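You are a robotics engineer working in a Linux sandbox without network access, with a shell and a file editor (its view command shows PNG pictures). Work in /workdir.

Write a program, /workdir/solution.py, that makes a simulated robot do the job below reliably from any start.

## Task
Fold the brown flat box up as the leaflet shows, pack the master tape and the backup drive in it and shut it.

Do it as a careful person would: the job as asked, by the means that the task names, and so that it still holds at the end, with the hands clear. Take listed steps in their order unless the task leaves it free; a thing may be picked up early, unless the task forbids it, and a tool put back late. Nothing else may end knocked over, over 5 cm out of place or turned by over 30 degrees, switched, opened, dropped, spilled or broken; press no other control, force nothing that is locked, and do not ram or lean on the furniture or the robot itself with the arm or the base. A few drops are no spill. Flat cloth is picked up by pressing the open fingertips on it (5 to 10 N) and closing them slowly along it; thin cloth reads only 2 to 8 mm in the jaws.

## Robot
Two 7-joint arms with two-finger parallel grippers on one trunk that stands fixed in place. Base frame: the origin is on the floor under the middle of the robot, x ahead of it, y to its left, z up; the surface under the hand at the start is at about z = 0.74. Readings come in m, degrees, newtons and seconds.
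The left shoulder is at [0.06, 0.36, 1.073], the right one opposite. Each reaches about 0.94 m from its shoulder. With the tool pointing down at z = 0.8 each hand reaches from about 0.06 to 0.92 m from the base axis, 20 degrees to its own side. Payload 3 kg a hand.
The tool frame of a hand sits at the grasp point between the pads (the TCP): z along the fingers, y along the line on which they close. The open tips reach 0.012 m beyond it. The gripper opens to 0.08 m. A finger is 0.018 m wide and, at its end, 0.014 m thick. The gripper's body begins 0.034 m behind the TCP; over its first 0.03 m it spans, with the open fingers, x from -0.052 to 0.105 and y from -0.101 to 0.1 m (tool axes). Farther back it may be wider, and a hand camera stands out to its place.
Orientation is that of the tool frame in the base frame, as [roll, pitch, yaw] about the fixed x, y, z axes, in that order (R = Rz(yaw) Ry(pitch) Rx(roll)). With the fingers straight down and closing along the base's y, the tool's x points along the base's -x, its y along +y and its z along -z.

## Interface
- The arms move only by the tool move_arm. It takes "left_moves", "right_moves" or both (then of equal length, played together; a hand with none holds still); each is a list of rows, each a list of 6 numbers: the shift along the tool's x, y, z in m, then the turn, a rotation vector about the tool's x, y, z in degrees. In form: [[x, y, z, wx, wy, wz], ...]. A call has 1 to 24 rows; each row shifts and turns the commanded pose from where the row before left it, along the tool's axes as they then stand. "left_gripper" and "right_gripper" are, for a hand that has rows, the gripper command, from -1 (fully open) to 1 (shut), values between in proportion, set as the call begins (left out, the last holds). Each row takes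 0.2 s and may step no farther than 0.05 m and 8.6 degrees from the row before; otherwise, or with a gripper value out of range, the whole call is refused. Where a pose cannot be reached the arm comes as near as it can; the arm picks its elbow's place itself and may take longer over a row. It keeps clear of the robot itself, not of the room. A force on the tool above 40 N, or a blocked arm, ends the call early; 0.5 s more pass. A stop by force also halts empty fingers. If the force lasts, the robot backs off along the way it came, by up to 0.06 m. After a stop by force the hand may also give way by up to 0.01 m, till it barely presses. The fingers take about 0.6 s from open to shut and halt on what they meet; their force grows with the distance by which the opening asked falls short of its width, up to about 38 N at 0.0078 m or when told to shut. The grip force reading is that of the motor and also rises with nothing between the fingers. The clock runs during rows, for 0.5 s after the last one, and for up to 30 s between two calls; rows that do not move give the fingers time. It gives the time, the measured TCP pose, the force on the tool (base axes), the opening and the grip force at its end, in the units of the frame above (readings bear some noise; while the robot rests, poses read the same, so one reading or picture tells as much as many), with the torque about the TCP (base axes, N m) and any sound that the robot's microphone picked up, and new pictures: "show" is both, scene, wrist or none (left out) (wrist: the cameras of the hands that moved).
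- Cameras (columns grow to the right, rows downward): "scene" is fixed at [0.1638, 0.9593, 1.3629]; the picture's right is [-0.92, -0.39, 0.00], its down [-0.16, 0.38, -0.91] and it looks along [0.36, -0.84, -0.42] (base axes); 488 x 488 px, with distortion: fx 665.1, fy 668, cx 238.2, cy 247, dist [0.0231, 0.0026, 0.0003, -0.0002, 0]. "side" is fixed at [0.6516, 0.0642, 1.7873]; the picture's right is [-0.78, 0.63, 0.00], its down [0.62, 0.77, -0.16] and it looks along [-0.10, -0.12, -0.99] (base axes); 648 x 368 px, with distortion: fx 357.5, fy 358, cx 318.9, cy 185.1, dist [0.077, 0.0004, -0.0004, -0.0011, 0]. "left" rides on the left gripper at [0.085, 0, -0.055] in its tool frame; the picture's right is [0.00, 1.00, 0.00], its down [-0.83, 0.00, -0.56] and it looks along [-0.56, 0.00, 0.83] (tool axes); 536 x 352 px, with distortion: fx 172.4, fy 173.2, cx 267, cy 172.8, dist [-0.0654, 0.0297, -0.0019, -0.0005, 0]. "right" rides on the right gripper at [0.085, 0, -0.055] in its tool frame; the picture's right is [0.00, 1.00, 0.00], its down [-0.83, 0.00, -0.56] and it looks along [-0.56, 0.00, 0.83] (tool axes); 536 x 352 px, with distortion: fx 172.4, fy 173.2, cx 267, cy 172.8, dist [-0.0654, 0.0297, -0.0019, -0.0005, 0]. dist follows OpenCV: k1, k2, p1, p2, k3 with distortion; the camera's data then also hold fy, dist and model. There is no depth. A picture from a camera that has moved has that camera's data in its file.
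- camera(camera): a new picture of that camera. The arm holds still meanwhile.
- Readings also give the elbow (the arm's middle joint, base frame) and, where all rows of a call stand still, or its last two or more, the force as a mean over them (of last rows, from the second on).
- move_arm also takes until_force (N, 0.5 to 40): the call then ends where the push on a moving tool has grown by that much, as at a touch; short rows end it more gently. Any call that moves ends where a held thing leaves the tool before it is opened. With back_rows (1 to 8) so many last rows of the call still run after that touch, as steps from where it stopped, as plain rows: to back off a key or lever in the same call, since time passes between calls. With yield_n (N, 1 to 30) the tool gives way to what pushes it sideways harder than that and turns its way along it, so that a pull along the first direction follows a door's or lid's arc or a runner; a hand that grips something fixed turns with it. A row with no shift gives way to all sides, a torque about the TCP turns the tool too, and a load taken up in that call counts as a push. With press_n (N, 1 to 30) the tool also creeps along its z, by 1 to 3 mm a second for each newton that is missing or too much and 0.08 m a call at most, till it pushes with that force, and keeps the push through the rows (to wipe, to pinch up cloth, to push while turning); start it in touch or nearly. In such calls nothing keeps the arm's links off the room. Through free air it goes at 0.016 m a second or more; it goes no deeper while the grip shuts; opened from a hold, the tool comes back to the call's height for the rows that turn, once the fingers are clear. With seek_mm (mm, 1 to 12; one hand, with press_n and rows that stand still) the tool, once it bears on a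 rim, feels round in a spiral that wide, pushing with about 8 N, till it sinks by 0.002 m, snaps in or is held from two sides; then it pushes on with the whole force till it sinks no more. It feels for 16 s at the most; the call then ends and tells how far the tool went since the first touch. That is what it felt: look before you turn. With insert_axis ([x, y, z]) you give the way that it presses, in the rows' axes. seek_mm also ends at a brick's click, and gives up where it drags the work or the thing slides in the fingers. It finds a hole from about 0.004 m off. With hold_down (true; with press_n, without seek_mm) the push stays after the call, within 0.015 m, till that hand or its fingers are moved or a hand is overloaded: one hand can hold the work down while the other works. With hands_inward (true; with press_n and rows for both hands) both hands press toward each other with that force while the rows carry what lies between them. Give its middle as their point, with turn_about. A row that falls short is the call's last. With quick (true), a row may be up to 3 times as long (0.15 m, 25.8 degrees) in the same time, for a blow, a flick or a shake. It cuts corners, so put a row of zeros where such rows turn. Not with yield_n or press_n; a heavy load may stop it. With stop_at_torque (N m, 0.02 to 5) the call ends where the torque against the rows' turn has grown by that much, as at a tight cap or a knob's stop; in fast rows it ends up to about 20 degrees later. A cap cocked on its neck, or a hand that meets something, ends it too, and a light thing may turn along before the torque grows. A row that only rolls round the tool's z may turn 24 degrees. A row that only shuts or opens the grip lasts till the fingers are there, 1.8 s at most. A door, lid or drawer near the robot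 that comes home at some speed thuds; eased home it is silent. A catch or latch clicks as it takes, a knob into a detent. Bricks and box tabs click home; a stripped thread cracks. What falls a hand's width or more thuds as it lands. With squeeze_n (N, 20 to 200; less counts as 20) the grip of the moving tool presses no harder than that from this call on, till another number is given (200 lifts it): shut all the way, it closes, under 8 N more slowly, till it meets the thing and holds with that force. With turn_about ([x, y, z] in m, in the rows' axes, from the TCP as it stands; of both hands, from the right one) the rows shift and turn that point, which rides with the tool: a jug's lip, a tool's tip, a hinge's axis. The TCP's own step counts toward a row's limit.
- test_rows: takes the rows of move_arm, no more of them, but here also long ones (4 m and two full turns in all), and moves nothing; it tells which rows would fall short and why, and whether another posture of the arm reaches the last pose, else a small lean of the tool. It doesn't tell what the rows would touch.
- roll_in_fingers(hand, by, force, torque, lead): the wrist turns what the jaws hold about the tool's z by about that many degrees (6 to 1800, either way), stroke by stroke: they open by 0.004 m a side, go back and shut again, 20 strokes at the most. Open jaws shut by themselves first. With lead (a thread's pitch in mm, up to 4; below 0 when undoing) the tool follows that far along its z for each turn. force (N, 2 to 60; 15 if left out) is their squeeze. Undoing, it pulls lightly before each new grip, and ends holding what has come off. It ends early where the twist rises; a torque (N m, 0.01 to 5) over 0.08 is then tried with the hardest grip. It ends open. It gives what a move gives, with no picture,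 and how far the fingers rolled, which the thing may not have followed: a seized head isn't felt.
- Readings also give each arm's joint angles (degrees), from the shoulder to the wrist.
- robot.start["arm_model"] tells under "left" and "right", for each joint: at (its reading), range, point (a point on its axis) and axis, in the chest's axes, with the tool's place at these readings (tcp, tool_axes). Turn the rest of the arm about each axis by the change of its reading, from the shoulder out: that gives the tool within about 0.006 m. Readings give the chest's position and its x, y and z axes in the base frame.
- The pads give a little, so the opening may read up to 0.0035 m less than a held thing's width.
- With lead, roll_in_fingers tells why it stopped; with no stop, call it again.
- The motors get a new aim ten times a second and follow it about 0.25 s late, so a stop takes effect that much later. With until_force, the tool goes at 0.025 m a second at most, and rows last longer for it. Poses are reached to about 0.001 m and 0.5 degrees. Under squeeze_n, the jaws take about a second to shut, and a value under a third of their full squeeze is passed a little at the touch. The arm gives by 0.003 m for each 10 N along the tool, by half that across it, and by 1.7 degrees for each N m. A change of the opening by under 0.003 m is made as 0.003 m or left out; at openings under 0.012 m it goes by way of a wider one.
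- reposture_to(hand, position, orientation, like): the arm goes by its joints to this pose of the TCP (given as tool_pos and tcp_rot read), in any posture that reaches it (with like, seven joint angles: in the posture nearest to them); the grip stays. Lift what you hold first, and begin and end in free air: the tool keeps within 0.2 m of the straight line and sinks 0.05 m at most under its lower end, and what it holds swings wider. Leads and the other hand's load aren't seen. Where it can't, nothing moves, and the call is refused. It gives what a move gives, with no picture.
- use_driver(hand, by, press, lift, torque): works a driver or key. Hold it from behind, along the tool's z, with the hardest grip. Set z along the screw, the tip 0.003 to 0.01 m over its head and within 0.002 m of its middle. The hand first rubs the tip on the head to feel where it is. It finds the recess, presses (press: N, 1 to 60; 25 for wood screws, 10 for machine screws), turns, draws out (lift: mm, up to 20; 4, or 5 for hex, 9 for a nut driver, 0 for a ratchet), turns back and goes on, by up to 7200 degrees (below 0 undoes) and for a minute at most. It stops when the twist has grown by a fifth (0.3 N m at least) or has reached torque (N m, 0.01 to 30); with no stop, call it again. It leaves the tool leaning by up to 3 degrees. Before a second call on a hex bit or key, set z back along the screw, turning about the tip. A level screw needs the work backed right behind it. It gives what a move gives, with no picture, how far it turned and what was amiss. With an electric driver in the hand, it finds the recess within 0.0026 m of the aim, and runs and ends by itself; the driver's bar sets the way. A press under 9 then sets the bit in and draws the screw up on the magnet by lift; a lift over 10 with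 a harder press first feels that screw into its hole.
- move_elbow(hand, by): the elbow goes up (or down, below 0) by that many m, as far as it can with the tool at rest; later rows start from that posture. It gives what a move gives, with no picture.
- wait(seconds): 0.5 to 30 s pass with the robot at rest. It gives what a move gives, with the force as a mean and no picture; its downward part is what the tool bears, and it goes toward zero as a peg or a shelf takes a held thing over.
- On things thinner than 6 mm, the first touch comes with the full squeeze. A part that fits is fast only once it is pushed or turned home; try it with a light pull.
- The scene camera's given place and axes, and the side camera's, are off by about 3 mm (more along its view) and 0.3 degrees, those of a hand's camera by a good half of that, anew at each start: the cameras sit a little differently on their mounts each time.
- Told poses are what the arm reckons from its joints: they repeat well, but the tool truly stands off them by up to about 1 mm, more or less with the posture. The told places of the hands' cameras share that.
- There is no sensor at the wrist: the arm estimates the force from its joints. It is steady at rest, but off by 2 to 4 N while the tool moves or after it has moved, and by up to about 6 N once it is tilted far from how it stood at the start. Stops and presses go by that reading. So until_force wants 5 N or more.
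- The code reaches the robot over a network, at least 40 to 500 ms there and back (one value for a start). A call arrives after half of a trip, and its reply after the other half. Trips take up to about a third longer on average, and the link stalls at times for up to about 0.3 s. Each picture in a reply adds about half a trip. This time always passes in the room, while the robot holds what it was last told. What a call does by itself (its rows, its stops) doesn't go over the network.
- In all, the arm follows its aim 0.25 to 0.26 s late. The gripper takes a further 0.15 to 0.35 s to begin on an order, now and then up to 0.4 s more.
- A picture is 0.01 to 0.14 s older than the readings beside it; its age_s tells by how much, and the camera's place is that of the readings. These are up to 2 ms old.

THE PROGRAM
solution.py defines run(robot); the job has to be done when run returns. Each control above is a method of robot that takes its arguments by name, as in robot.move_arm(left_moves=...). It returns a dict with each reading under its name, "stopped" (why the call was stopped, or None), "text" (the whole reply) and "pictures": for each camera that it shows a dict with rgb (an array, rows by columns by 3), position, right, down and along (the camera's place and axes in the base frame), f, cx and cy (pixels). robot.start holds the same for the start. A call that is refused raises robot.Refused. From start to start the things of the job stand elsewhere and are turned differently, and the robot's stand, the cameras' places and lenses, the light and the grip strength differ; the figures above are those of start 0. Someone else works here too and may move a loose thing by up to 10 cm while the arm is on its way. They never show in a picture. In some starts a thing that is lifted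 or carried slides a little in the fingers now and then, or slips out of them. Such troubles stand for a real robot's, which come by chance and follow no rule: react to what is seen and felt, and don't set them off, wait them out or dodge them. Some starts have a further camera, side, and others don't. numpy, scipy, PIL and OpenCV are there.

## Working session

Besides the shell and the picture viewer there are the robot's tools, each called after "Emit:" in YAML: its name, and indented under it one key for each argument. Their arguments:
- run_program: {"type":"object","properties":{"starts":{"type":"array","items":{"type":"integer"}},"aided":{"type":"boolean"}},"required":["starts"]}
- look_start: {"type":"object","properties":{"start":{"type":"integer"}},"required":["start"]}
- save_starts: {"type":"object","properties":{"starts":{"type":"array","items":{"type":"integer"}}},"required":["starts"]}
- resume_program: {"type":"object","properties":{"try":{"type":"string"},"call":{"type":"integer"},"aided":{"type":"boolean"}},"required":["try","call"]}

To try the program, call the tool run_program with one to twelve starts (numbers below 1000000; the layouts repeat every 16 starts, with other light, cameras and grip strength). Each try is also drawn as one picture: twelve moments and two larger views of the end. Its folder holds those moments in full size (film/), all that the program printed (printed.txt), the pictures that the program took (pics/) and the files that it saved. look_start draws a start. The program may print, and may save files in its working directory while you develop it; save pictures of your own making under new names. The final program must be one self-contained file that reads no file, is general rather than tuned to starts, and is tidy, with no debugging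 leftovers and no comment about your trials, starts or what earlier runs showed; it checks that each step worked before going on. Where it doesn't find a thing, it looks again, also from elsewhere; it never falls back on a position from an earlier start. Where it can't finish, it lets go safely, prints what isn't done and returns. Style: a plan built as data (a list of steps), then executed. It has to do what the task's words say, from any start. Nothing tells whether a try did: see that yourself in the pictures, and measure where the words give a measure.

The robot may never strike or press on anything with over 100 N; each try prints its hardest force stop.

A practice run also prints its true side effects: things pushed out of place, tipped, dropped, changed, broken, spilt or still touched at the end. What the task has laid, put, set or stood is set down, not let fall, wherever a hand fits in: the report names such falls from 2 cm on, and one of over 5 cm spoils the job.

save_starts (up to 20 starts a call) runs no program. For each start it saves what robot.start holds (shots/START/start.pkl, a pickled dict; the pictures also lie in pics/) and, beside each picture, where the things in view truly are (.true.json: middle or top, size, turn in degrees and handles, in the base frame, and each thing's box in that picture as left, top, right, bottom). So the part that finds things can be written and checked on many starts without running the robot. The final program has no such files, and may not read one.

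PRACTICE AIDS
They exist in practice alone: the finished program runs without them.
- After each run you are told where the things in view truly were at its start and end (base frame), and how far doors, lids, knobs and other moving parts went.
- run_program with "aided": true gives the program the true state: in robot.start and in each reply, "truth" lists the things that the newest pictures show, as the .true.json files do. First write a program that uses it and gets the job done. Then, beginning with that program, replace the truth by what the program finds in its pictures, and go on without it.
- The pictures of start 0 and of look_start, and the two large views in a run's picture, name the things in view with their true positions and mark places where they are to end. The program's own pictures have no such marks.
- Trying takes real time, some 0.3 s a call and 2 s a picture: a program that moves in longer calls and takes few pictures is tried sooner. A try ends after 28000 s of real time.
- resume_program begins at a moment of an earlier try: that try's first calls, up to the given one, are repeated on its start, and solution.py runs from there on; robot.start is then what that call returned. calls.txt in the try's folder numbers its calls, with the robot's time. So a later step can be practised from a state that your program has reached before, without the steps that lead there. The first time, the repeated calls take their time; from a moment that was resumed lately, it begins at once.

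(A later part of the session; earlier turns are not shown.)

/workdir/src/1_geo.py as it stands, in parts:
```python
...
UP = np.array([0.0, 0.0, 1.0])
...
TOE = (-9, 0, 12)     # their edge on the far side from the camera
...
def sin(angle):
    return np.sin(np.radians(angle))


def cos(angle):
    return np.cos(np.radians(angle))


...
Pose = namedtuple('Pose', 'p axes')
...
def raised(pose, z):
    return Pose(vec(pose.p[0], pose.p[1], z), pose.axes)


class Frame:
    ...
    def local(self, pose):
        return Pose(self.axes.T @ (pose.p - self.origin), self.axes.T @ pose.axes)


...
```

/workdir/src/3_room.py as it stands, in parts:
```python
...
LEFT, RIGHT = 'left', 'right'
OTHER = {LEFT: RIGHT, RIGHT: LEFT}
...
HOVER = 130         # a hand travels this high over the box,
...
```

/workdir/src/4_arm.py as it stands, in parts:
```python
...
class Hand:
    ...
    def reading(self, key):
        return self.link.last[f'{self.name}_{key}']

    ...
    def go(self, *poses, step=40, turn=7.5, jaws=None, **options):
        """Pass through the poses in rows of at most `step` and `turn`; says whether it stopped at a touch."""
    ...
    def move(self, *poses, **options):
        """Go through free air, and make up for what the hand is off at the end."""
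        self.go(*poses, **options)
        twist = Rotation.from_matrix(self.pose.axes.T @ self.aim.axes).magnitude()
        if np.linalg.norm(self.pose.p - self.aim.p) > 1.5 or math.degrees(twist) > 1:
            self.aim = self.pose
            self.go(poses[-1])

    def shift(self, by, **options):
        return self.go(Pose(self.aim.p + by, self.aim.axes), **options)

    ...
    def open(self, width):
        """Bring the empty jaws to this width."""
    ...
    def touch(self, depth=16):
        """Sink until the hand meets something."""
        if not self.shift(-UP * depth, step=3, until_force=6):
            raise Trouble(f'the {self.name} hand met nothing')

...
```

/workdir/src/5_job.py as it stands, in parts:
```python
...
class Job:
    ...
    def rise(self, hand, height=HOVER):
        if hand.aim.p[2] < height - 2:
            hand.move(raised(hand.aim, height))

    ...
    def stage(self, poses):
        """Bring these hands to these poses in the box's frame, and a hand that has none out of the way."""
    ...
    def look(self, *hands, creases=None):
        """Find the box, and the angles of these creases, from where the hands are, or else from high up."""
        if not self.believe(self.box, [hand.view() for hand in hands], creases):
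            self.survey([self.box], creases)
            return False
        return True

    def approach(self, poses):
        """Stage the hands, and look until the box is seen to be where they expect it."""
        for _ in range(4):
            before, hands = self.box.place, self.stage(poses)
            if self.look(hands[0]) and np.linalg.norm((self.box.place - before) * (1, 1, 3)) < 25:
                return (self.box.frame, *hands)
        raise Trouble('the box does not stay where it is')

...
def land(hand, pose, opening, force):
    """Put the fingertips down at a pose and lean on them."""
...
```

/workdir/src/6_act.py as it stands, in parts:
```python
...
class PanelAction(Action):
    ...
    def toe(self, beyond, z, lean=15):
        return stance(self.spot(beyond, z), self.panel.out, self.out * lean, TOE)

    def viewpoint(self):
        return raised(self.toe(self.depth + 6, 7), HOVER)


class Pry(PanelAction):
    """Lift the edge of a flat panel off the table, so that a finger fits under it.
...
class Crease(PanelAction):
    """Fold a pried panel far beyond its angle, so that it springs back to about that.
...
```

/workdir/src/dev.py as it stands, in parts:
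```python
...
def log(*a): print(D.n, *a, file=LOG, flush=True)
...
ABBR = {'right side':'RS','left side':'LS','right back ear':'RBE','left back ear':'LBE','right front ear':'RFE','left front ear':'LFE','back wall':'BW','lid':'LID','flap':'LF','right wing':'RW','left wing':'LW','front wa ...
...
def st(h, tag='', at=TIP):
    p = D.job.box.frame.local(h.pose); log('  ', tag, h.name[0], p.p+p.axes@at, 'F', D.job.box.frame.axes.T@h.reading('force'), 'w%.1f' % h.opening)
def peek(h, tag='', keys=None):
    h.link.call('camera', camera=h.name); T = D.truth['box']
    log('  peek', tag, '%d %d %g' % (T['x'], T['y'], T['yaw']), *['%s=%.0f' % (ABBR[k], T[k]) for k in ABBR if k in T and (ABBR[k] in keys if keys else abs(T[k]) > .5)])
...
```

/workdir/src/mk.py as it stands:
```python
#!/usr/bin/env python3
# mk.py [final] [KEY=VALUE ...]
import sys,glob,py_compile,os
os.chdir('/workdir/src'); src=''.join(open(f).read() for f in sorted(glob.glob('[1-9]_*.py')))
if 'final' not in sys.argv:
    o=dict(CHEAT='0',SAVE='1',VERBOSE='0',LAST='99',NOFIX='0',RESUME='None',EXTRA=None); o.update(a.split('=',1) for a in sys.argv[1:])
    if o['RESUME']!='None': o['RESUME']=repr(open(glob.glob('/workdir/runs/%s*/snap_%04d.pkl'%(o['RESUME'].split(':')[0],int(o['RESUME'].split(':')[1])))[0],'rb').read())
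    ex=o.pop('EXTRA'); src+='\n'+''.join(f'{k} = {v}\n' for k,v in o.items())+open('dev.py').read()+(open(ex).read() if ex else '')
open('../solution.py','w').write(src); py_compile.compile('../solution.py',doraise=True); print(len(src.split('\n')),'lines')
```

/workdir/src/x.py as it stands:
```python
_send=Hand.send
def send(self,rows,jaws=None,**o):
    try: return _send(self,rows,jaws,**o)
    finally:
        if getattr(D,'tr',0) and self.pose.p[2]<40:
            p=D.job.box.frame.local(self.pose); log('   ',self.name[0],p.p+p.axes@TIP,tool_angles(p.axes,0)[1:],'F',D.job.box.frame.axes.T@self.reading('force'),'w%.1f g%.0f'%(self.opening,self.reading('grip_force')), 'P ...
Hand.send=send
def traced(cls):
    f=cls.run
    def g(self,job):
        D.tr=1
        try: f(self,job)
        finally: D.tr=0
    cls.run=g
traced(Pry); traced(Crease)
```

Emit:
run_program:
  starts: [7]
  aided: true

```text
start 7: the program ran to its end; ended at 320 s after 183 calls; force stops 1, the hardest at 40 N; side effects: none; picture: runs/065_start7/film.png
truly, at the start (base frame, m): brown flat box middle [0.533, -0.047, 0.741], turned -93.0 degrees; master tape middle [0.555, 0.146, 0.748], turned -15.0 degrees; brown flat box inside top [0.535, -0.047, 0.743], turned -93.0 degrees; backup drive middle [0.78, 0.147, 0.749], turned -132.0 degrees; brown flat box right back ear middle [0.624, -0.16, 0.741], turned to 0.0 degrees (shut 90.0, open 0.0); brown flat box right lid wing middle [0.721, -0.156, 0.741], turned to 0.0 degrees (shut 90.0, open 0.0); brown flat box right side middle [0.527, -0.155, 0.741], turned to 0.0 degrees (shut 90.0, open 0.0); brown flat box back wall middle [0.631, -0.052, 0.741], turned to -0.0 degrees (shut 90.0, open 0.0);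 brown flat box lid middle [0.724, -0.058, 0.741], turned to 0.0 degrees (shut 90.0, open 0.0); purple strip knob middle [0.508, 0.328, 0.749], turned -110.0 degrees; brown strip knob middle [0.568, 0.276, 0.749], turned -80.0 degrees; brown flat box right front ear middle [0.426, -0.149, 0.741], turned to -0.0 degrees (shut 90.0, open 0.0); orange fader cap middle [0.568, 0.328, 0.748], turned -105.0 degrees; brown strip knob middle [0.508, 0.38, 0.749], turned -125.0 degrees; brown flat box lid flap middle [0.812, -0.063, 0.741], turned to 0.0 degrees (shut 90.0, open 0.0); red key cap middle [0.568, 0.38, 0.747], turned -78.0 degrees
truly, at the end (base frame, m): brown flat box middle [0.541, -0.024, 0.741], turned -94.0 degrees; master tape middle [0.49, 0.231, 0.748], turned 90.0 degrees; brown flat box inside top [0.542, -0.024, 0.743], turned -94.0 degrees; backup drive middle [0.779, 0.238, 0.749], turned -90.0 degrees; brown flat box left side middle [0.547, 0.063, 0.763], turned to 86.8 degrees (shut 90.0, open 0.0); brown flat box right side middle [0.534, -0.109, 0.763], turned to 93.4 degrees (shut 90.0, open 0.0); brown flat box right front ear middle [0.44, -0.12, 0.764], turned to -42.4 degrees (shut 90.0, open 0.0); brown flat box left back ear middle [0.64, 0.071, 0.762], turned to -39.3 degrees (shut 90.0, open 0.0); brown flat box back wall middle [0.639, -0.032, 0.742], turned to 0.1 degrees (shut 90.0, open 0.0); brown flat box right back ear middle [0.624, -0.133, 0.764], turned to -42.5 degrees (shut 90.0, open 0.0); brown flat box left front ear middle [0.455, 0.087, 0.762], turned to -39.1 degrees (shut 90.0, open 0.0); brown flat box front wall middle [0.443, -0.017, 0.742], turned to 0.2 degrees (shut 90.0, open 0.0); brown flat box wall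 top middle [0.418, -0.015, 0.742], turned to -0.1 degrees (shut 90.0, open 0.0); brown flat box lid middle [0.731, -0.039, 0.742], turned to -0.1 degrees (shut 90.0, open 0.0); brown flat box left lid wing middle [0.742, 0.059, 0.742], turned to 0.2 degrees (shut 90.0, open 0.0); brown flat box inner wall middle [0.394, -0.013, 0.742], turned to -0.0 degrees (shut 90.0, open 0.0)
truly, parts that move: brown flat box right back ear turns from 90 (shut) to 0 (open) degrees: 0 at the start, -78.9 to 0.1 on the way, -42.5 at the end; brown flat box right lid wing turns from 90 (shut) to 0 (open) degrees: 0 at the start, 0 to 0.1 on the way, 0.1 at the end; brown flat box right side turns from 90 (shut) to 0 (open) degrees: 0 at the start, 0 to 161.7 on the way, 93.4 at the end; brown flat box back wall turns from 90 (shut) to 0 (open) degrees: -0 at the start, -0 to 0.2 on the way, 0.1 at the end; brown flat box lid turns from 90 (shut) to 0 (open) degrees: 0 at the start, -0.2 to 0 on the way, -0.1 at the end; brown flat box right front ear turns from 90 (shut) to 0 (open) degrees: -0 at the start, -78.9 to 0.3 on the way, -42.4 at the end; brown flat box lid flap turns from 90 (shut) to 0 (open) degrees: 0 at the start, 0 to 0 on the way, -0 at the end; brown flat box left back ear turns from 90 (shut) to 0 (open) degrees: 0 at the start, -78.9 to 0.1 on the way, -39.3 at the end
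the box is done
```

```bash
cd /workdir; ./L 38
```

```text
== runs/065_start7
38 see backup 1 [778 239 -90] q0.96 err [-0.7 0.9 -0.1] 
38 -> move the backup drive out of the way OK
38 ## feel the table with the right hand [76s]
42 see box 1 [531 -47 -93] q0.75 err [-2.2 0.4 -0.4] 
48 -> feel the table with the right hand OK
48 ## feel the table with the left hand [94s]
52 see box 1 [539 -51 -94] q0.72 err [5.5 -5.2 -0.6] 
57 -> feel the table with the left hand OK
57 ## calibrate the cameras [111s]
59 see box 1 [534 -51 -94] q0.79 err [1.2 -5.2 -0.6] 
62 see box 1 [539 -44 -93] q0.78 err [5.9 2.4 -0.4] 
67 see box 1 [531 -46 -93] q0.76 err [-1.7 -0.4 -0.3] 
70 see box 1 [535 -45 -93] q0.74 err [2 0.8 -0.3] 
71 -> calibrate the cameras OK
71 mount [3 1.9 1.2 0.4 1.8 0.3 3.6 -1.5 742.3] [0.6 1.6 0.3 -0.7 0.3 0 0 0 740.8]
71 ## pry up the left side [135s]
76 see box 1 [534 -45 -94] q0.80 err [0.6 1 -0.6] 
77 l [-94.1 -0.1 11 ] [-2.2 -0 ] F [-1 2.1 3.1] w79.8 g0 
78 l [-94.7 -0.4 1.6] [-2.1 -0.1] F [0 0 2.9] w79.4 g0 
79 l [-90.6 -0.4 1.7] [-2.2 -0.1] F [-1.9 -0.6 2 ] w74.5 g0 
80 l [-90 0.3 1.1] [-1.7 -0.4] F [-7.8 -7 21.7] w74.2 g0 P
81 l [-90.8 2.1 6.5] [6 -0.2] F [-7.2 -2.2 21.5] w67.5 g17 P
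82 l [-88.7 2.3 12 ] [14 -0.4] F [-4.7 -3.3 27.7] w65.8 g18 P
83 l [-88.7 2.5 18.1] [22.9 -0.5] F [-8 -1 25.3] w55.3 g14 P
84 l [-86.5 0.2 11.4] [29.5 -0 ] F [-0.4 4 5 ] w8.8 g0 P
85 l [-89.1 0.2 22 ] [29.7 -0 ] F [-2.7 0.3 0.5] w11.9 g0 
89 see box 1 [532 -43 -94] q0.89 err [-1.6 1.8 -0.2] LS 18/18 
89 -> pry up the left side OK
89 ## fold up the left side [168s]
93 see box 1 [532 -43 -94] q0.88 err [-1.8 2.1 -0.2] 
95 r [48.7 21.9 13 ] [11.9 0.1] F [-1 -1.6 2.6] w80.1 g0 
96 r [48.4 21.9 4.5] [11.9 0.1] F [0.3 -2.6 1.2] w80.1 g0 
97 r [48.6 22.1 4.1] [12 -0] F [0.7 -5.4 15.2] w79.8 g0 
98 r [48.5 22 4 ] [11.8 -0 ] F [3.7 -7 20.6] w79.8 g0 
99 l [-143 -26.4 4.7] [-15.4 0.2] F [-1.6 2.5 2.1] w0.0 g26 
100 l [-144.7 -24.6 4.8] [-14.9 0.1] F [-0.6 1.1 2.3] w0.0 g26 
101 l [-56.8 -23.1 24.4] [0.6 -0.1] F [-17.5 -3.7 17 ] w0.0 g26 
102 l [-52.1 -22.7 15.3] [-0.1 -0.4] F [-10 -6 27.3] w0.0 g26 P
108 see box 1 [533 -46 -94] q0.76 err [-1.2 0.7 -0.8] LS 85/88 LBE 0/-39 LFE 0/-39 
108 -> fold up the left side OK
108 ## pry up the right side [198s]
112 see box 1 [535 -47 -93] q0.76 err [0.9 0.2 -0.4] LBE 0/-39 LFE 0/-39 
113 r [94.4 -0.2 11.2] [2.3 0.2] F [-1.2 -1.9 1.9] w80.1 g0 
114 r [94.5 -0.5 1.7] [2.2 0.1] F [1.2 -0.5 0.6] w80.1 g0 
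115 r [90.8 -0.2 1.6] [2.2 0.1] F [1.5 -2.8 2.4] w74.9 g0 
116 r [89.9 0.3 1 ] [1.7 0 ] F [2.9 -6.2 21.7] w74.9 g0 P
117 r [90.6 1.2 6.6] [-5.9 -0.2] F [8.1 -6.4 19.3] w68.9 g17 P
118 r [88.6 1.5 11.5] [-13.7 -0.4] F [5.3 -6.3 25.9] w66.5 g17 P
119 r [88 1.7 18 ] [-22.9 -0.4] F [6.2 -7.7 27.6] w57.0 g16 P
120 r [84 1.2 16.7] [-29.1 -0 ] F [-2.4 -1.8 10.5] w33.6 g0 P
121 r [89 -0.4 23.9] [-29.5 0.1] F [-0.4 -2.5 0.1] w36.4 g0 
127 see box 1 [536 -37 -94] q0.85 err [-0.1 1.4 0.4] RS 16/19 LBE 0/-39 LFE 0/-39 
127 -> pry up the right side NOT OK
127 ## pry up the right side [229s]
131 see box 1 [537 -38 -94] q0.74 err [1.1 0.2 0.3] LBE 0/-39 LFE 0/-39 
133 r [94.6 -0.8 11 ] [2.6 -0 ] F [-0.5 -2.8 0.9] w80.1 g0 
134 r [94.8 -0.2 2 ] [2.5 -0.1] F [-1.6 0.8 1.3] w80.1 g0 
135 r [90.1 0.3 2.2] [2.5 -0.1] F [0.1 0.6 1 ] w74.9 g0 
136 r [89.7 0.7 1.1] [1.7 -0.2] F [2.5 -2.1 19.2] w74.5 g0 P
137 r [90.7 0.8 7.4] [-6.4 -0.3] F [6.5 -2.8 17.9] w61.6 g13 P
138 r [88.7 1.5 11.9] [-14.7 -0.3] F [7.7 -1.8 25.7] w54.9 g14 P
139 STOP stopped in row 3 (right hand): the force on the tool passed its 
139 r [86.2 1.9 15.7] [-22.1 -0.2] F [1 -3.8 5.9] w42.3 g2 P
140 r [89.7 1.8 27.1] [-22.8 -0.3] F [-1.6 -1.1 0.9] w45.5 g0 
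146 see box 1 [538 -25 -94] q0.88 err [-0.6 -0 -0 ] RS 28/32 LBE 0/-39 LFE 0/-39 
146 -> pry up the right side OK
146 ## fold up the right side [260s]
152 see box 1 [538 -24 -94] q0.87 err [-1.3 1.1 -0.1] LBE 0/-39 LFE 0/-39 
155 l [-48.8 22.1 12.5] [-12 0.1] F [-0.2 1.6 1.5] w80.1 g0 
156 l [-48.5 22 4.9] [-12.1 -0.3] F [-2.3 -0.6 1.2] w80.1 g0 
157 l [-48.4 22.5 4.5] [-12.1 -0.4] F [-0.6 -1.6 12.7] w79.8 g0 
158 l [-48.4 22.5 4.4] [-12.1 -0.5] F [-2.2 -3.6 19.9] w79.8 g0 
159 l [-48.4 22.5 4.4] [-12.1 -0.5] F [-2.7 -4.4 22.4] w79.8 g0 
160 r [144.4 -25.8 5.2] [15 0.1] F [-0.7 -0.2 1.4] w0.0 g23 
161 r [53.8 -23.9 24.9] [-0.4 -0.2] F [8.7 -4.5 16.1] w0.0 g24 
162 r [48.4 -23.6 15.5] [0.2 -0.2] F [0.5 -3.3 24.2] w0.0 g23 P
168 see box 1 [539 -21 -95] q0.73 err [-1.4 2.6 -0.6] RS 83/87 RBE 0/-39 LBE 0/-39 RFE 0/-39 LFE 0/-39 
168 -> fold up the right side NOT OK
168 ## fold up the right side [296s]
170 see box 1 [539 -21 -95] q0.73 err [-1.3 2.6 -0.6] RBE 0/-39 LBE 0/-39 RFE 0/-39 LFE 0/-39 
171 l [-48 21.8 13.7] [-12.1 0.1] F [-0.6 1.6 2.2] w80.1 g0 
172 l [-48.4 21.9 5.2] [-12.1 0 ] F [-1.6 2 2.9] w80.1 g0 
173 l [-48.3 22.1 4.6] [-12 -0.4] F [-3.5 -3.8 16.2] w79.4 g0 
174 l [-48.2 22.2 4.5] [-11.9 -0.4] F [-4 -4.4 18.6] w79.4 g0 
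175 l [-48.1 22.3 4.5] [-11.9 -0.5] F [-4.3 -3.3 22.7] w79.4 g0 
176 r [143.8 -25.4 4.5] [15.2 0.1] F [0.1 -1 2 ] w0.0 g24 
177 r [48.8 -24.8 17.5] [-0.1 -0 ] F [3 -6.1 11.5] w0.0 g24 
178 r [48.1 -24.6 15.4] [-0 0] F [6.3 -8.4 24.9] w0.0 g24 P
183 see box 1 [539 -22 -94] q0.72 err [-1.7 2 -0.4] RS 90/93 RBE 0/-42 LBE 0/-39 RFE 0/-42 LFE 0/-39 
183 -> fold up the right side OK
183 ## the box is done [320s]
183 real 216s
```

```bash
cd /workdir/src; cp x.py tr.py; cat tr.py > x.py; cat >> x.py <<'E'
def prun(self, job, strokes, N=21, SQ=20):
    frame, hand = job.approach({self.hand: raised(self.start, HOVER)})
    hand.open(80)
    start = frame(self.start)
    hand.move(raised(start, hand.aim.p[2]), raised(start, start.p[2] + 10))
    hand.touch(18)
    inner = -np.sign(self.start.axes[:, 1] @ self.out)
    k=ABBR[self.name]
    with suppress(Trouble):
        hand.send([[0, inner * 0.002, 0, 0, 0, 0]] * 2, 75, squeeze_n=SQ)
        hand.send([[0, 0, 0, inner * 1.7, 0, 0]] + [[0] * 6] * 5, press_n=N); D.tr=1
        for count, angle in enumerate(strokes):
            rolls = [0.1, 0.1] + [angle / 4] * 4 if count == 0 else [angle / 2] * 2
            hand.send([[0, 0, 0, inner * roll, 0, 0] for roll in rolls], 0, squeeze_n=SQ, press_n=N,
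                      turn_about=[0, float(inner * (hand.opening / 2 + 4) / 1000), 0.012])
            peek(hand,'',[k,'FW','WT','LID'] if k=='IW' else [k])
            if hand.reading('grip_force') < 3: break
    D.tr=0
    with suppress(Trouble):
        hand.shift(-inner * hand.aim.axes[:, 1] * 3 + UP * 10, step=5, jaws=hand.opening + 3)
    away = frame.axes @ self.out
    hand.go(Pose(hand.aim.p + away * 12 + UP * 10, hand.aim.axes), Pose(hand.aim.p + away * 16 + UP * 70, hand.aim.axes), step=15)
    job.stage({self.hand: self.view}); job.look(hand, creases={self.name: (0, 60)}); peek(hand)
def exp(job,plan):
    prun(Pry(LEFT,'left side',0),job,(8,5,5,4,4,4,4))
    prun(Pry(RIGHT,'inner wall',0),job,(8,5,5,4,4,4,4))
    raise Halt
execute=exp
E
./mk.py NOFIX=1 EXTRA=x.py RESUME=065:71
```

```text
1669 lines
```

Emit:
resume_program:
  try: "065_start7"
  call: 71
  aided: true

```text
start 7: the program ran to its end; ended at 190 s after 43 calls; force stops 0; side effects: none; picture: runs/066_start7/film.png
truly, at the start (base frame, m): brown flat box middle [0.533, -0.047, 0.741], turned -93.0 degrees; master tape middle [0.555, 0.146, 0.748], turned -15.0 degrees; brown flat box inside top [0.535, -0.047, 0.743], turned -93.0 degrees; backup drive middle [0.78, 0.147, 0.749], turned -132.0 degrees; brown flat box right back ear middle [0.624, -0.16, 0.741], turned to 0.0 degrees (shut 90.0, open 0.0); brown flat box right lid wing middle [0.721, -0.156, 0.741], turned to 0.0 degrees (shut 90.0, open 0.0); brown flat box right side middle [0.527, -0.155, 0.741], turned to 0.0 degrees (shut 90.0, open 0.0); brown flat box back wall middle [0.631, -0.052, 0.741], turned to -0.0 degrees (shut 90.0, open 0.0); brown flat box lid middle [0.724, -0.058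, 0.741], turned to 0.0 degrees (shut 90.0, open 0.0); purple strip knob middle [0.508, 0.328, 0.749], turned -110.0 degrees; brown strip knob middle [0.568, 0.276, 0.749], turned -80.0 degrees; brown flat box right front ear middle [0.426, -0.149, 0.741], turned to -0.0 degrees (shut 90.0, open 0.0); orange fader cap middle [0.568, 0.328, 0.748], turned -105.0 degrees; brown strip knob middle [0.508, 0.38, 0.749], turned -125.0 degrees; brown flat box lid flap middle [0.812, -0.063, 0.741], turned to 0.0 degrees (shut 90.0, open 0.0); red key cap middle [0.568, 0.38, 0.747], turned -78.0 degrees
truly, at the end (base frame, m): brown flat box middle [0.545, -0.044, 0.742], turned -94.0 degrees; master tape middle [0.49, 0.231, 0.748], turned 90.0 degrees; brown flat box inside top [0.547, -0.044, 0.743], turned -94.0 degrees; backup drive middle [0.779, 0.238, 0.749], turned -90.0 degrees; brown flat box inner wall middle [0.398, -0.033, 0.745], turned to 9.4 degrees (shut 90.0, open 0.0); brown flat box wall top middle [0.422, -0.035, 0.742], turned to 0.4 degrees (shut 90.0, open 0.0); brown flat box front wall middle [0.447, -0.037, 0.742], turned to -0.0 degrees (shut 90.0, open 0.0); brown flat box right front ear middle [0.437, -0.144, 0.742], turned to 0.2 degrees (shut 90.0, open 0.0); brown flat box right side middle [0.537, -0.152, 0.742], turned to 0.1 degrees (shut 90.0, open 0.0); brown flat box left front ear middle [0.453, 0.071, 0.742], turned to 0.6 degrees (shut 90.0, open 0.0); brown flat box left side middle [0.553, 0.064, 0.742], turned to 0.1 degrees (shut 90.0, open 0.0); brown flat box back wall middle [0.643, -0.051, 0.742], turned to 0.0 degrees (shut 90.0, open 0.0); brown flat box right back ear middle [0.634, -0.159, 0.742], turned to 0.2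 degrees (shut 90.0, open 0.0); brown flat box left back ear middle [0.65, 0.056, 0.742], turned to 0.2 degrees (shut 90.0, open 0.0); purple strip knob middle [0.508, 0.328, 0.749], turned -110.0 degrees; brown strip knob middle [0.508, 0.38, 0.749], turned -125.0 degrees
truly, parts that move: brown flat box right back ear turns from 90 (shut) to 0 (open) degrees: 0 at the start, 0 to 0.2 on the way, 0.2 at the end; brown flat box right lid wing turns from 90 (shut) to 0 (open) degrees: 0 at the start, 0 to 0 on the way, 0 at the end; brown flat box right side turns from 90 (shut) to 0 (open) degrees: 0 at the start, 0 to 0.1 on the way, 0.1 at the end; brown flat box back wall turns from 90 (shut) to 0 (open) degrees: -0 at the start, -0.3 to 0.2 on the way, 0 at the end; brown flat box lid turns from 90 (shut) to 0 (open) degrees: 0 at the start, -0.1 to 0 on the way, 0 at the end; brown flat box right front ear turns from 90 (shut) to 0 (open) degrees: -0 at the start, -0 to 0.2 on the way, 0.2 at the end; brown flat box lid flap turns from 90 (shut) to 0 (open) degrees: 0 at the start, 0 to 0 on the way, -0 at the end; brown flat box left back ear turns from 90 (shut) to 0 (open) degrees: 0 at the start, 0 to 0.2 on the way, 0.2 at the end
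```

```bash
cd /workdir; ./L 38
```

```text
== runs/066_start7
76 see box 1 [533 -45 -94] q0.81 err [0.2 1.1 -0.5] 
81 l [-87.7 1.9 6 ] [6.3 -0.6] F [-1.1 -1.7 27.9] w55.6 g1 P
82 peek 534 -45 -94 LS=0
88 see box 1 [530 -42 -94] q0.92 err [-1.8 1.9 -0.4] LS 3/0 
89 peek 532 -44 -94 LFE=1
93 see box 1 [529 -42 -94] q0.76 err [-2.6 2.2 0.2] 
98 r [-1.4 -129.5 6.8] [0.2 6.2] F [1.8 -7.7 21.4] w66.8 g18 P
99 peek 533 -43 -94 LID=-0 FW=0 WT=7 IW=7
100 r [-1.8 -128.7 9.4] [-0 10.9] F [3.2 -7.8 24.5] w64.4 g18 P
101 peek 534 -43 -94 LID=-0 FW=0 WT=10 IW=11
102 r [-2 -127.3 13.2] [0.2 16 ] F [1 -7.1 25.8] w62.6 g18 P
103 peek 534 -43 -94 LID=-0 FW=0 WT=14 IW=16
104 r [-2.1 -127.8 16.7] [-0.1 20.4] F [-1.8 -10.6 26.2] w56.7 g16 P
105 peek 534 -43 -94 LID=-0 FW=-0 WT=12 IW=25
106 r [-1.1 -126 16.1] [-0.2 25.1] F [1.7 -5.9 19.7] w40.6 g0 P
107 peek 543 -45 -94 LID=-0 FW=-0 WT=0 IW=9
113 see box 1 [542 -42 -94] q0.78 err [-2.8 2 -0.1] IW 4/9 
114 peek 545 -44 -94 LFE=1 IW=9
114 halt
114 real 101s
```

```bash
cd /workdir/src; cat tr.py > x.py; cat >> x.py <<'E'
def lift(self, job, delta=2.3, lean=0):
    frame, hand, holder = job.approach({self.hand: self.viewpoint(), OTHER[self.hand]: raised(self.hold, HOVER)})
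    depth=self.depth; k=ABBR[self.name]; keys=[k,'FW','WT'] if k=='IW' else [k]
    hand.open(0)
    land(holder, frame(self.hold), 80, 25)
    hand.move(frame(self.viewpoint()), frame(self.toe(depth + 6, 6, lean))); D.tr=1
    hand.touch(10)
    z=frame.local(hand.pose).p[2]-12
    hand.go(frame(self.toe(depth+5, z+0.4, lean)))
    hand.go(frame(self.toe(depth-5, z+0.4, lean)), step=2, until_force=7)
    p=frame.local(hand.pose); edge=(p.p+p.axes@TOE)@self.out-self.panel.hinge; log('edge',edge,depth); off=edge-depth
    def P(a,d=delta): return frame(self.toe(off+depth*cos(a)+1.5*sin(a)-d, z+0.4+depth*sin(a)+1.5*(1-cos(a)), lean))
    hand.go(P(0),step=2); peek(hand,'',keys)
    for a in (8,20,35,50):
        hand.go(P(a-4),P(a),step=3); peek(hand,'',keys)
    hand.go(frame(self.toe(depth+10,40,lean)),step=8); D.tr=0; peek(hand,'',keys)
    hand.move(frame(self.viewpoint())); job.rise(holder)
def exp(job,plan):
    lift(Crease(LEFT,'left side',-25,(0,1),158,(58,22),0),job)
    lift(Crease(RIGHT,'inner wall',30,(0,1),158,(0,40),90),job)
    raise Halt
execute=exp
E
./mk.py NOFIX=1 EXTRA=x.py RESUME=065:71
```

```text
1663 lines
```

Emit:
resume_program:
  try: "065_start7"
  call: 71
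  aided: true

```text
start 7: the program ran to its end; ended at 207 s after 61 calls; force stops 0; side effects: none; picture: runs/067_start7/film.png
truly, at the start (base frame, m): brown flat box middle [0.533, -0.047, 0.741], turned -93.0 degrees; master tape middle [0.555, 0.146, 0.748], turned -15.0 degrees; brown flat box inside top [0.535, -0.047, 0.743], turned -93.0 degrees; backup drive middle [0.78, 0.147, 0.749], turned -132.0 degrees; brown flat box right back ear middle [0.624, -0.16, 0.741], turned to 0.0 degrees (shut 90.0, open 0.0); brown flat box right lid wing middle [0.721, -0.156, 0.741], turned to 0.0 degrees (shut 90.0, open 0.0); brown flat box right side middle [0.527, -0.155, 0.741], turned to 0.0 degrees (shut 90.0, open 0.0); brown flat box back wall middle [0.631, -0.052, 0.741], turned to -0.0 degrees (shut 90.0, open 0.0); brown flat box lid middle [0.724, -0.058, 0.741], turned to 0.0 degrees (shut 90.0, open 0.0); purple strip knob middle [0.508, 0.328, 0.749], turned -110.0 degrees; brown strip knob middle [0.568, 0.276, 0.749], turned -80.0 degrees; brown flat box right front ear middle [0.426, -0.149, 0.741], turned to -0.0 degrees (shut 90.0, open 0.0); orange fader cap middle [0.568, 0.328, 0.748], turned -105.0 degrees; brown strip knob middle [0.508, 0.38, 0.749], turned -125.0 degrees; brown flat box lid flap middle [0.812, -0.063, 0.741], turned to 0.0 degrees (shut 90.0, open 0.0); red key cap middle [0.568, 0.38, 0.747], turned -78.0 degrees
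truly, at the end (base frame, m): brown flat box middle [0.551, -0.052, 0.742], turned -92.0 degrees; master tape middle [0.49, 0.231, 0.748], turned 90.0 degrees; brown flat box inside top [0.553, -0.052, 0.743], turned -92.0 degrees; backup drive middle [0.779, 0.238, 0.749], turned -90.0 degrees; brown flat box inner wall middle [0.404, -0.047, 0.742], turned to 0.3 degrees (shut 90.0, open 0.0); brown flat box back wall middle [0.65, -0.055, 0.742], turned to 0.0 degrees (shut 90.0, open 0.0); brown flat box wall top middle [0.428, -0.048, 0.742], turned to 0.2 degrees (shut 90.0, open 0.0); brown flat box front wall middle [0.453, -0.049, 0.742], turned to 0.0 degrees (shut 90.0, open 0.0); brown flat box right side middle [0.548, -0.16, 0.742], turned to 0.3 degrees (shut 90.0, open 0.0); brown flat box left side middle [0.555, 0.056, 0.742], turned to 0.7 degrees (shut 90.0, open 0.0); brown flat box right front ear middle [0.448, -0.157, 0.742], turned to 0.0 degrees (shut 90.0, open 0.0); brown flat box right back ear middle [0.646, -0.163, 0.742], turned to 0.3 degrees (shut 90.0, open 0.0); brown flat box left back ear middle [0.652, 0.053, 0.742], turned to 0.3 degrees (shut 90.0, open 0.0); brown flat box left front ear middle [0.455, 0.059, 0.742], turned to 0.1 degrees (shut 90.0, open 0.0); brown flat box lid middle [0.743, -0.058, 0.742], turned to -0.0 degrees (shut 90.0, open 0.0); brown flat box right lid wing middle [0.742, -0.156, 0.742], turned to 0.0 degrees (shut 90.0, open 0.0)
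truly, parts that move: brown flat box right back ear turns from 90 (shut) to 0 (open) degrees: 0 at the start, 0 to 0.3 on the way, 0.3 at the end; brown flat box right lid wing turns from 90 (shut) to 0 (open) degrees: 0 at the start, 0 to 0 on the way, 0 at the end; brown flat box right side turns from 90 (shut) to 0 (open) degrees: 0 at the start, 0 to 0.3 on the way, 0.3 at the end; brown flat box back wall turns from 90 (shut) to 0 (open) degrees: -0 at the start, -0 to 0.3 on the way, 0 at the end; brown flat box lid turns from 90 (shut) to 0 (open) degrees: 0 at the start, -0.1 to 0 on the way, -0 at the end; brown flat box right front ear turns from 90 (shut) to 0 (open) degrees: -0 at the start, -0 to -0 on the way, 0 at the end; brown flat box lid flap turns from 90 (shut) to 0 (open) degrees: 0 at the start, 0 to 0 on the way, -0 at the end; brown flat box left back ear turns from 90 (shut) to 0 (open) degrees: 0 at the start, 0 to 0.3 on the way, 0.3 at the end
```

```bash
cd /workdir; ./L 38
```

```text
== runs/067_start7
75 see box 1 [531 -46 -94] q0.90 err [-2 0.2 -0.8] 
83 l [-144.8 -26.4 -0.1] [0 0.1] F [-1 0.8 -0.2] w0.0 g22 
84 l [-143.6 -24.5 -0.4] [0 0.1] F [-1.1 -1.1 1.4] w0.0 g23 
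85 l [-133.9 -24.7 -0.1] [0 0.1] F [-2.6 0.8 1.9] w0.0 g23 
85 edge 38.36499754551899 43.0
86 l [-131.9 -24.8 0.1] [0 0.1] F [-2.5 1.2 2.2] w0.0 g23 
87 peek 534 -52 -93 LS=-0
88 l [-132.2 -24.4 5.4] [0 0.1] F [-1.4 1.5 2.3] w0.0 g22 
89 peek 534 -52 -93 LS=1
90 l [-129.5 -24.9 14.3] [0 0.1] F [-1.3 1.3 0.8] w0.0 g22 
91 peek 534 -52 -93 LS=1
92 l [-124.8 -24.7 24.2] [0 0.1] F [-2.6 -0.5 0.4] w0.0 g23 
93 peek 534 -52 -93 LS=1
95 peek 534 -52 -93 LS=1
97 peek 534 -52 -93 LS=1
106 see box 1 [534 -51 -93] q0.79 err [-1.4 -0.1 0.4] 
115 r [30.5 -183.1 -0.4] [-0 -0] F [-0.7 -1.9 0.6] w0.0 g25 
116 r [29.4 -180.9 -0.3] [-0 -0] F [-1.2 -3.1 1.1] w0.0 g25 
117 r [30.2 -171.1 0 ] [-0 0.1] F [-0.4 -4.4 0.3] w0.0 g25 
117 edge 36.05074119269153 41.5
118 r [29.3 -168.9 0 ] [-0 0.1] F [0.9 -4.9 1.8] w0.0 g25 
119 peek 544 -52 -92 FW=-0 WT=0 IW=0
120 r [29.7 -168.2 5.3] [0 0] F [-1.4 -3.9 -0.4] w0.0 g25 
121 peek 545 -52 -92 FW=3 WT=1 IW=1
122 r [29.9 -166.7 14.7] [-0 0.1] F [0.6 -2 -0.9] w0.0 g25 
123 peek 545 -52 -92 FW=6 WT=3 IW=2
124 r [29.9 -162.4 23.6] [-0 0.1] F [0.1 -5.1 0.5] w0.0 g25 
125 peek 547 -52 -92 FW=9 WT=5 IW=4
127 peek 551 -51 -92 FW=11 WT=7 IW=6
129 peek 551 -51 -92 FW=0 WT=0 IW=0
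132 halt
132 real 51s
```

```bash
cd /workdir/src; cat tr.py > x.py; cat >> x.py <<'E'
def lift(self, job, N=13, lean=0):
    frame, hand, holder = job.approach({self.hand: self.viewpoint(), OTHER[self.hand]: raised(self.hold, HOVER)})
    depth=self.depth; k=ABBR[self.name]; keys=[k,'FW','WT'] if k=='IW' else [k]
    hand.open(0)
    land(holder, frame(self.hold), 80, 25); D.tr=1
    hand.move(frame(self.viewpoint()), frame(self.toe(depth + 6, 6, lean)), frame(self.toe(depth + 5, 0.3, lean)))
    out=frame.axes@self.out; f0=out@hand.reading('force'); off=-1.5
    def P(a): return frame(self.toe(off+depth*cos(a)+1.5*sin(a), 0.3+depth*sin(a)+1.5*(1-cos(a)), lean))
    for i in range(5):
        hand.go(P(0),step=2); miss=N-(out@hand.reading('force')-f0)
        if abs(miss)<3: break
        off-=miss/7
    log('off',off); peek(hand,'',keys)
    for a in (8,20,35,50,65):
        hand.go(P(a-4),P(a),step=3); peek(hand,'',keys)
    hand.go(frame(self.toe(depth+10,40,lean)),step=8); D.tr=0; peek(hand,'',keys); st(holder)
    hand.move(frame(self.viewpoint())); job.rise(holder)
def exp(job,plan):
    lift(Crease(LEFT,'left side',-25,(0,1),158,(58,22),0),job)
    lift(Crease(RIGHT,'inner wall',30,(0,1),158,(0,40),90),job)
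    raise Halt
execute=exp
E
./mk.py NOFIX=1 EXTRA=x.py RESUME=065:71
```

```text
1663 lines
```

Emit:
resume_program:
  try: "065_start7"
  call: 71
  aided: true

```text
start 7: the program ran to its end; ended at 212 s after 66 calls; force stops 0; side effects: none; picture: runs/068_start7/film.png
truly, at the start (base frame, m): brown flat box middle [0.533, -0.047, 0.741], turned -93.0 degrees; master tape middle [0.555, 0.146, 0.748], turned -15.0 degrees; brown flat box inside top [0.535, -0.047, 0.743], turned -93.0 degrees; backup drive middle [0.78, 0.147, 0.749], turned -132.0 degrees; brown flat box right back ear middle [0.624, -0.16, 0.741], turned to 0.0 degrees (shut 90.0, open 0.0); brown flat box right lid wing middle [0.721, -0.156, 0.741], turned to 0.0 degrees (shut 90.0, open 0.0); brown flat box right side middle [0.527, -0.155, 0.741], turned to 0.0 degrees (shut 90.0, open 0.0); brown flat box back wall middle [0.631, -0.052, 0.741], turned to -0.0 degrees (shut 90.0, open 0.0); brown flat box lid middle [0.724, -0.058, 0.741], turned to 0.0 degrees (shut 90.0, open 0.0); purple strip knob middle [0.508, 0.328, 0.749], turned -110.0 degrees; brown strip knob middle [0.568, 0.276, 0.749], turned -80.0 degrees; brown flat box right front ear middle [0.426, -0.149, 0.741], turned to -0.0 degrees (shut 90.0, open 0.0); orange fader cap middle [0.568, 0.328, 0.748], turned -105.0 degrees; brown strip knob middle [0.508, 0.38, 0.749], turned -125.0 degrees; brown flat box lid flap middle [0.812, -0.063, 0.741], turned to 0.0 degrees (shut 90.0, open 0.0); red key cap middle [0.568, 0.38, 0.747], turned -78.0 degrees
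truly, at the end (base frame, m): brown flat box middle [0.537, -0.047, 0.741], turned -93.0 degrees; master tape middle [0.49, 0.231, 0.748], turned 90.0 degrees; brown flat box inside top [0.538, -0.048, 0.743], turned -93.0 degrees; backup drive middle [0.779, 0.238, 0.749], turned -90.0 degrees; brown flat box inner wall middle [0.391, -0.039, 0.75], turned to 12.3 degrees (shut 90.0, open 0.0); brown flat box back wall middle [0.635, -0.053, 0.742], turned to 0.0 degrees (shut 90.0, open 0.0); brown flat box wall top middle [0.414, -0.041, 0.742], turned to 8.7 degrees (shut 90.0, open 0.0); brown flat box front wall middle [0.439, -0.042, 0.742], turned to 0.2 degrees (shut 90.0, open 0.0); brown flat box left side middle [0.543, 0.061, 0.742], turned to 1.5 degrees (shut 90.0, open 0.0); brown flat box right side middle [0.531, -0.155, 0.742], turned to 0.1 degrees (shut 90.0, open 0.0); brown flat box right front ear middle [0.431, -0.15, 0.742], turned to 0.0 degrees (shut 90.0, open 0.0); brown flat box left back ear middle [0.64, 0.055, 0.742], turned to 0.1 degrees (shut 90.0, open 0.0); brown flat box right back ear middle [0.628, -0.161, 0.742], turned to 0.1 degrees (shut 90.0, open 0.0); brown flat box lid middle [0.728, -0.058, 0.742], turned to -0.1 degrees (shut 90.0, open 0.0); brown flat box left front ear middle [0.443, 0.066, 0.742], turned to -0.0 degrees (shut 90.0, open 0.0); brown flat box right lid wing middle [0.725, -0.156, 0.742], turned to -0.0 degrees (shut 90.0, open 0.0)
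truly, parts that move: brown flat box right back ear turns from 90 (shut) to 0 (open) degrees: 0 at the start, 0 to 0.1 on the way, 0.1 at the end; brown flat box right lid wing turns from 90 (shut) to 0 (open) degrees: 0 at the start, 0 to 0 on the way, -0 at the end; brown flat box right side turns from 90 (shut) to 0 (open) degrees: 0 at the start, 0 to 0.1 on the way, 0.1 at the end; brown flat box back wall turns from 90 (shut) to 0 (open) degrees: -0 at the start, -0 to 0.1 on the way, 0 at the end; brown flat box lid turns from 90 (shut) to 0 (open) degrees: 0 at the start, -0.1 to 0 on the way, -0.1 at the end; brown flat box right front ear turns from 90 (shut) to 0 (open) degrees: -0 at the start, -0 to -0 on the way, 0 at the end; brown flat box lid flap turns from 90 (shut) to 0 (open) degrees: 0 at the start, 0 to 0 on the way, -0 at the end; brown flat box left back ear turns from 90 (shut) to 0 (open) degrees: 0 at the start, 0 to 0.1 on the way, 0.1 at the end
```

```bash
cd /workdir; ./L 38
```

```text
== runs/068_start7
75 see box 1 [531 -46 -94] q0.90 err [-2 0.2 -0.8] 
82 l [-144 -26 0.5] [0 0.1] F [-3 1.2 0.9] w0.0 g22 
83 l [-138.1 -25.7 0.3] [0 0.1] F [0.1 0.9 2.3] w0.0 g23 
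84 l [-137.8 -25.9 -0.1] [0.2 0.1] F [-6 -0.6 1.7] w0.0 g22 
85 l [-137.8 -25.9 -0.1] [0.3 0.1] F [-8.3 -1.1 2.2] w0.0 g23 
86 l [-137.7 -25.8 -0.1] [0.4 0.1] F [-10.5 -1.7 2.6] w0.0 g23 
87 l [-137.1 -25.9 -0.1] [0.5 0.1] F [-12.4 -2.2 3.2] w0.0 g22 
87 off -7.6226948634018274
88 peek 533 -46 -93 LS=-0
89 l [-136.4 -25.6 4.7] [0.6 0.2] F [-14 -1.7 0 ] w0.0 g22 
90 peek 534 -47 -93 LS=6
91 l [-134.8 -26 13.2] [0.5 0.1] F [-12.4 -1.2 0.2] w0.0 g23 
92 peek 534 -47 -93 LS=16
93 l [-124.7 -26.3 24.8] [-0 -0] F [-0.5 1.5 1.6] w0.0 g23 
94 peek 534 -47 -93 LS=1
96 peek 534 -47 -93 LS=1
98 peek 534 -47 -93 LS=1
100 peek 534 -47 -93 LS=1
100 r [49.4 22.7 4 ] F [5 -5.9 25.7] w80.1
109 see box 1 [533 -47 -93] q0.79 err [-1.2 -0.1 -0.3] 
117 r [29.9 -182 0.3] [-0.2 0.2] F [-0.6 -3.7 2.3] w0.0 g25 
118 r [29.9 -177.3 1 ] [-0.2 0.2] F [2.2 -6.1 3.4] w0.0 g25 
119 r [29.7 -176.7 0.9] [-0.2 0.2] F [1.9 -7.7 4.1] w0.0 g25 
120 r [29.8 -175.9 0.7] [-0.2 0.3] F [2.6 -7.9 4.1] w0.0 g25 
121 r [30 -175.2 0.8] [-0.2 0.4] F [1.9 -9.8 1.7] w0.0 g25 
122 r [30.1 -174.3 0.8] [-0.2 0.5] F [2.7 -10.9 2.3] w0.0 g25 
122 off -7.410954099362008
123 peek 537 -48 -93 FW=-0 WT=0 IW=-0
124 r [30.4 -173.8 5.8] [-0.2 0.6] F [1.2 -12.6 2.8] w0.0 g25 
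125 peek 538 -48 -93 FW=2 WT=2 IW=1
126 r [30 -171.9 14.4] [-0.2 0.5] F [0.6 -11.9 2.7] w0.0 g25 
127 peek 538 -48 -93 FW=4 WT=5 IW=4
128 r [29.9 -168.2 24.5] [-0.2 0.6] F [1.5 -15.3 1.9] w0.0 g25 
129 peek 539 -48 -93 FW=4 WT=11 IW=10
131 peek 539 -48 -93 FW=-0 WT=24 IW=20
133 peek 539 -48 -93 FW=-0 WT=26 IW=34
135 peek 539 -48 -93 FW=0 WT=9 IW=12
135 l [0.7 36.6 4.1] F [-2 4.9 18.8] w79.8
137 halt
137 real 55s
```

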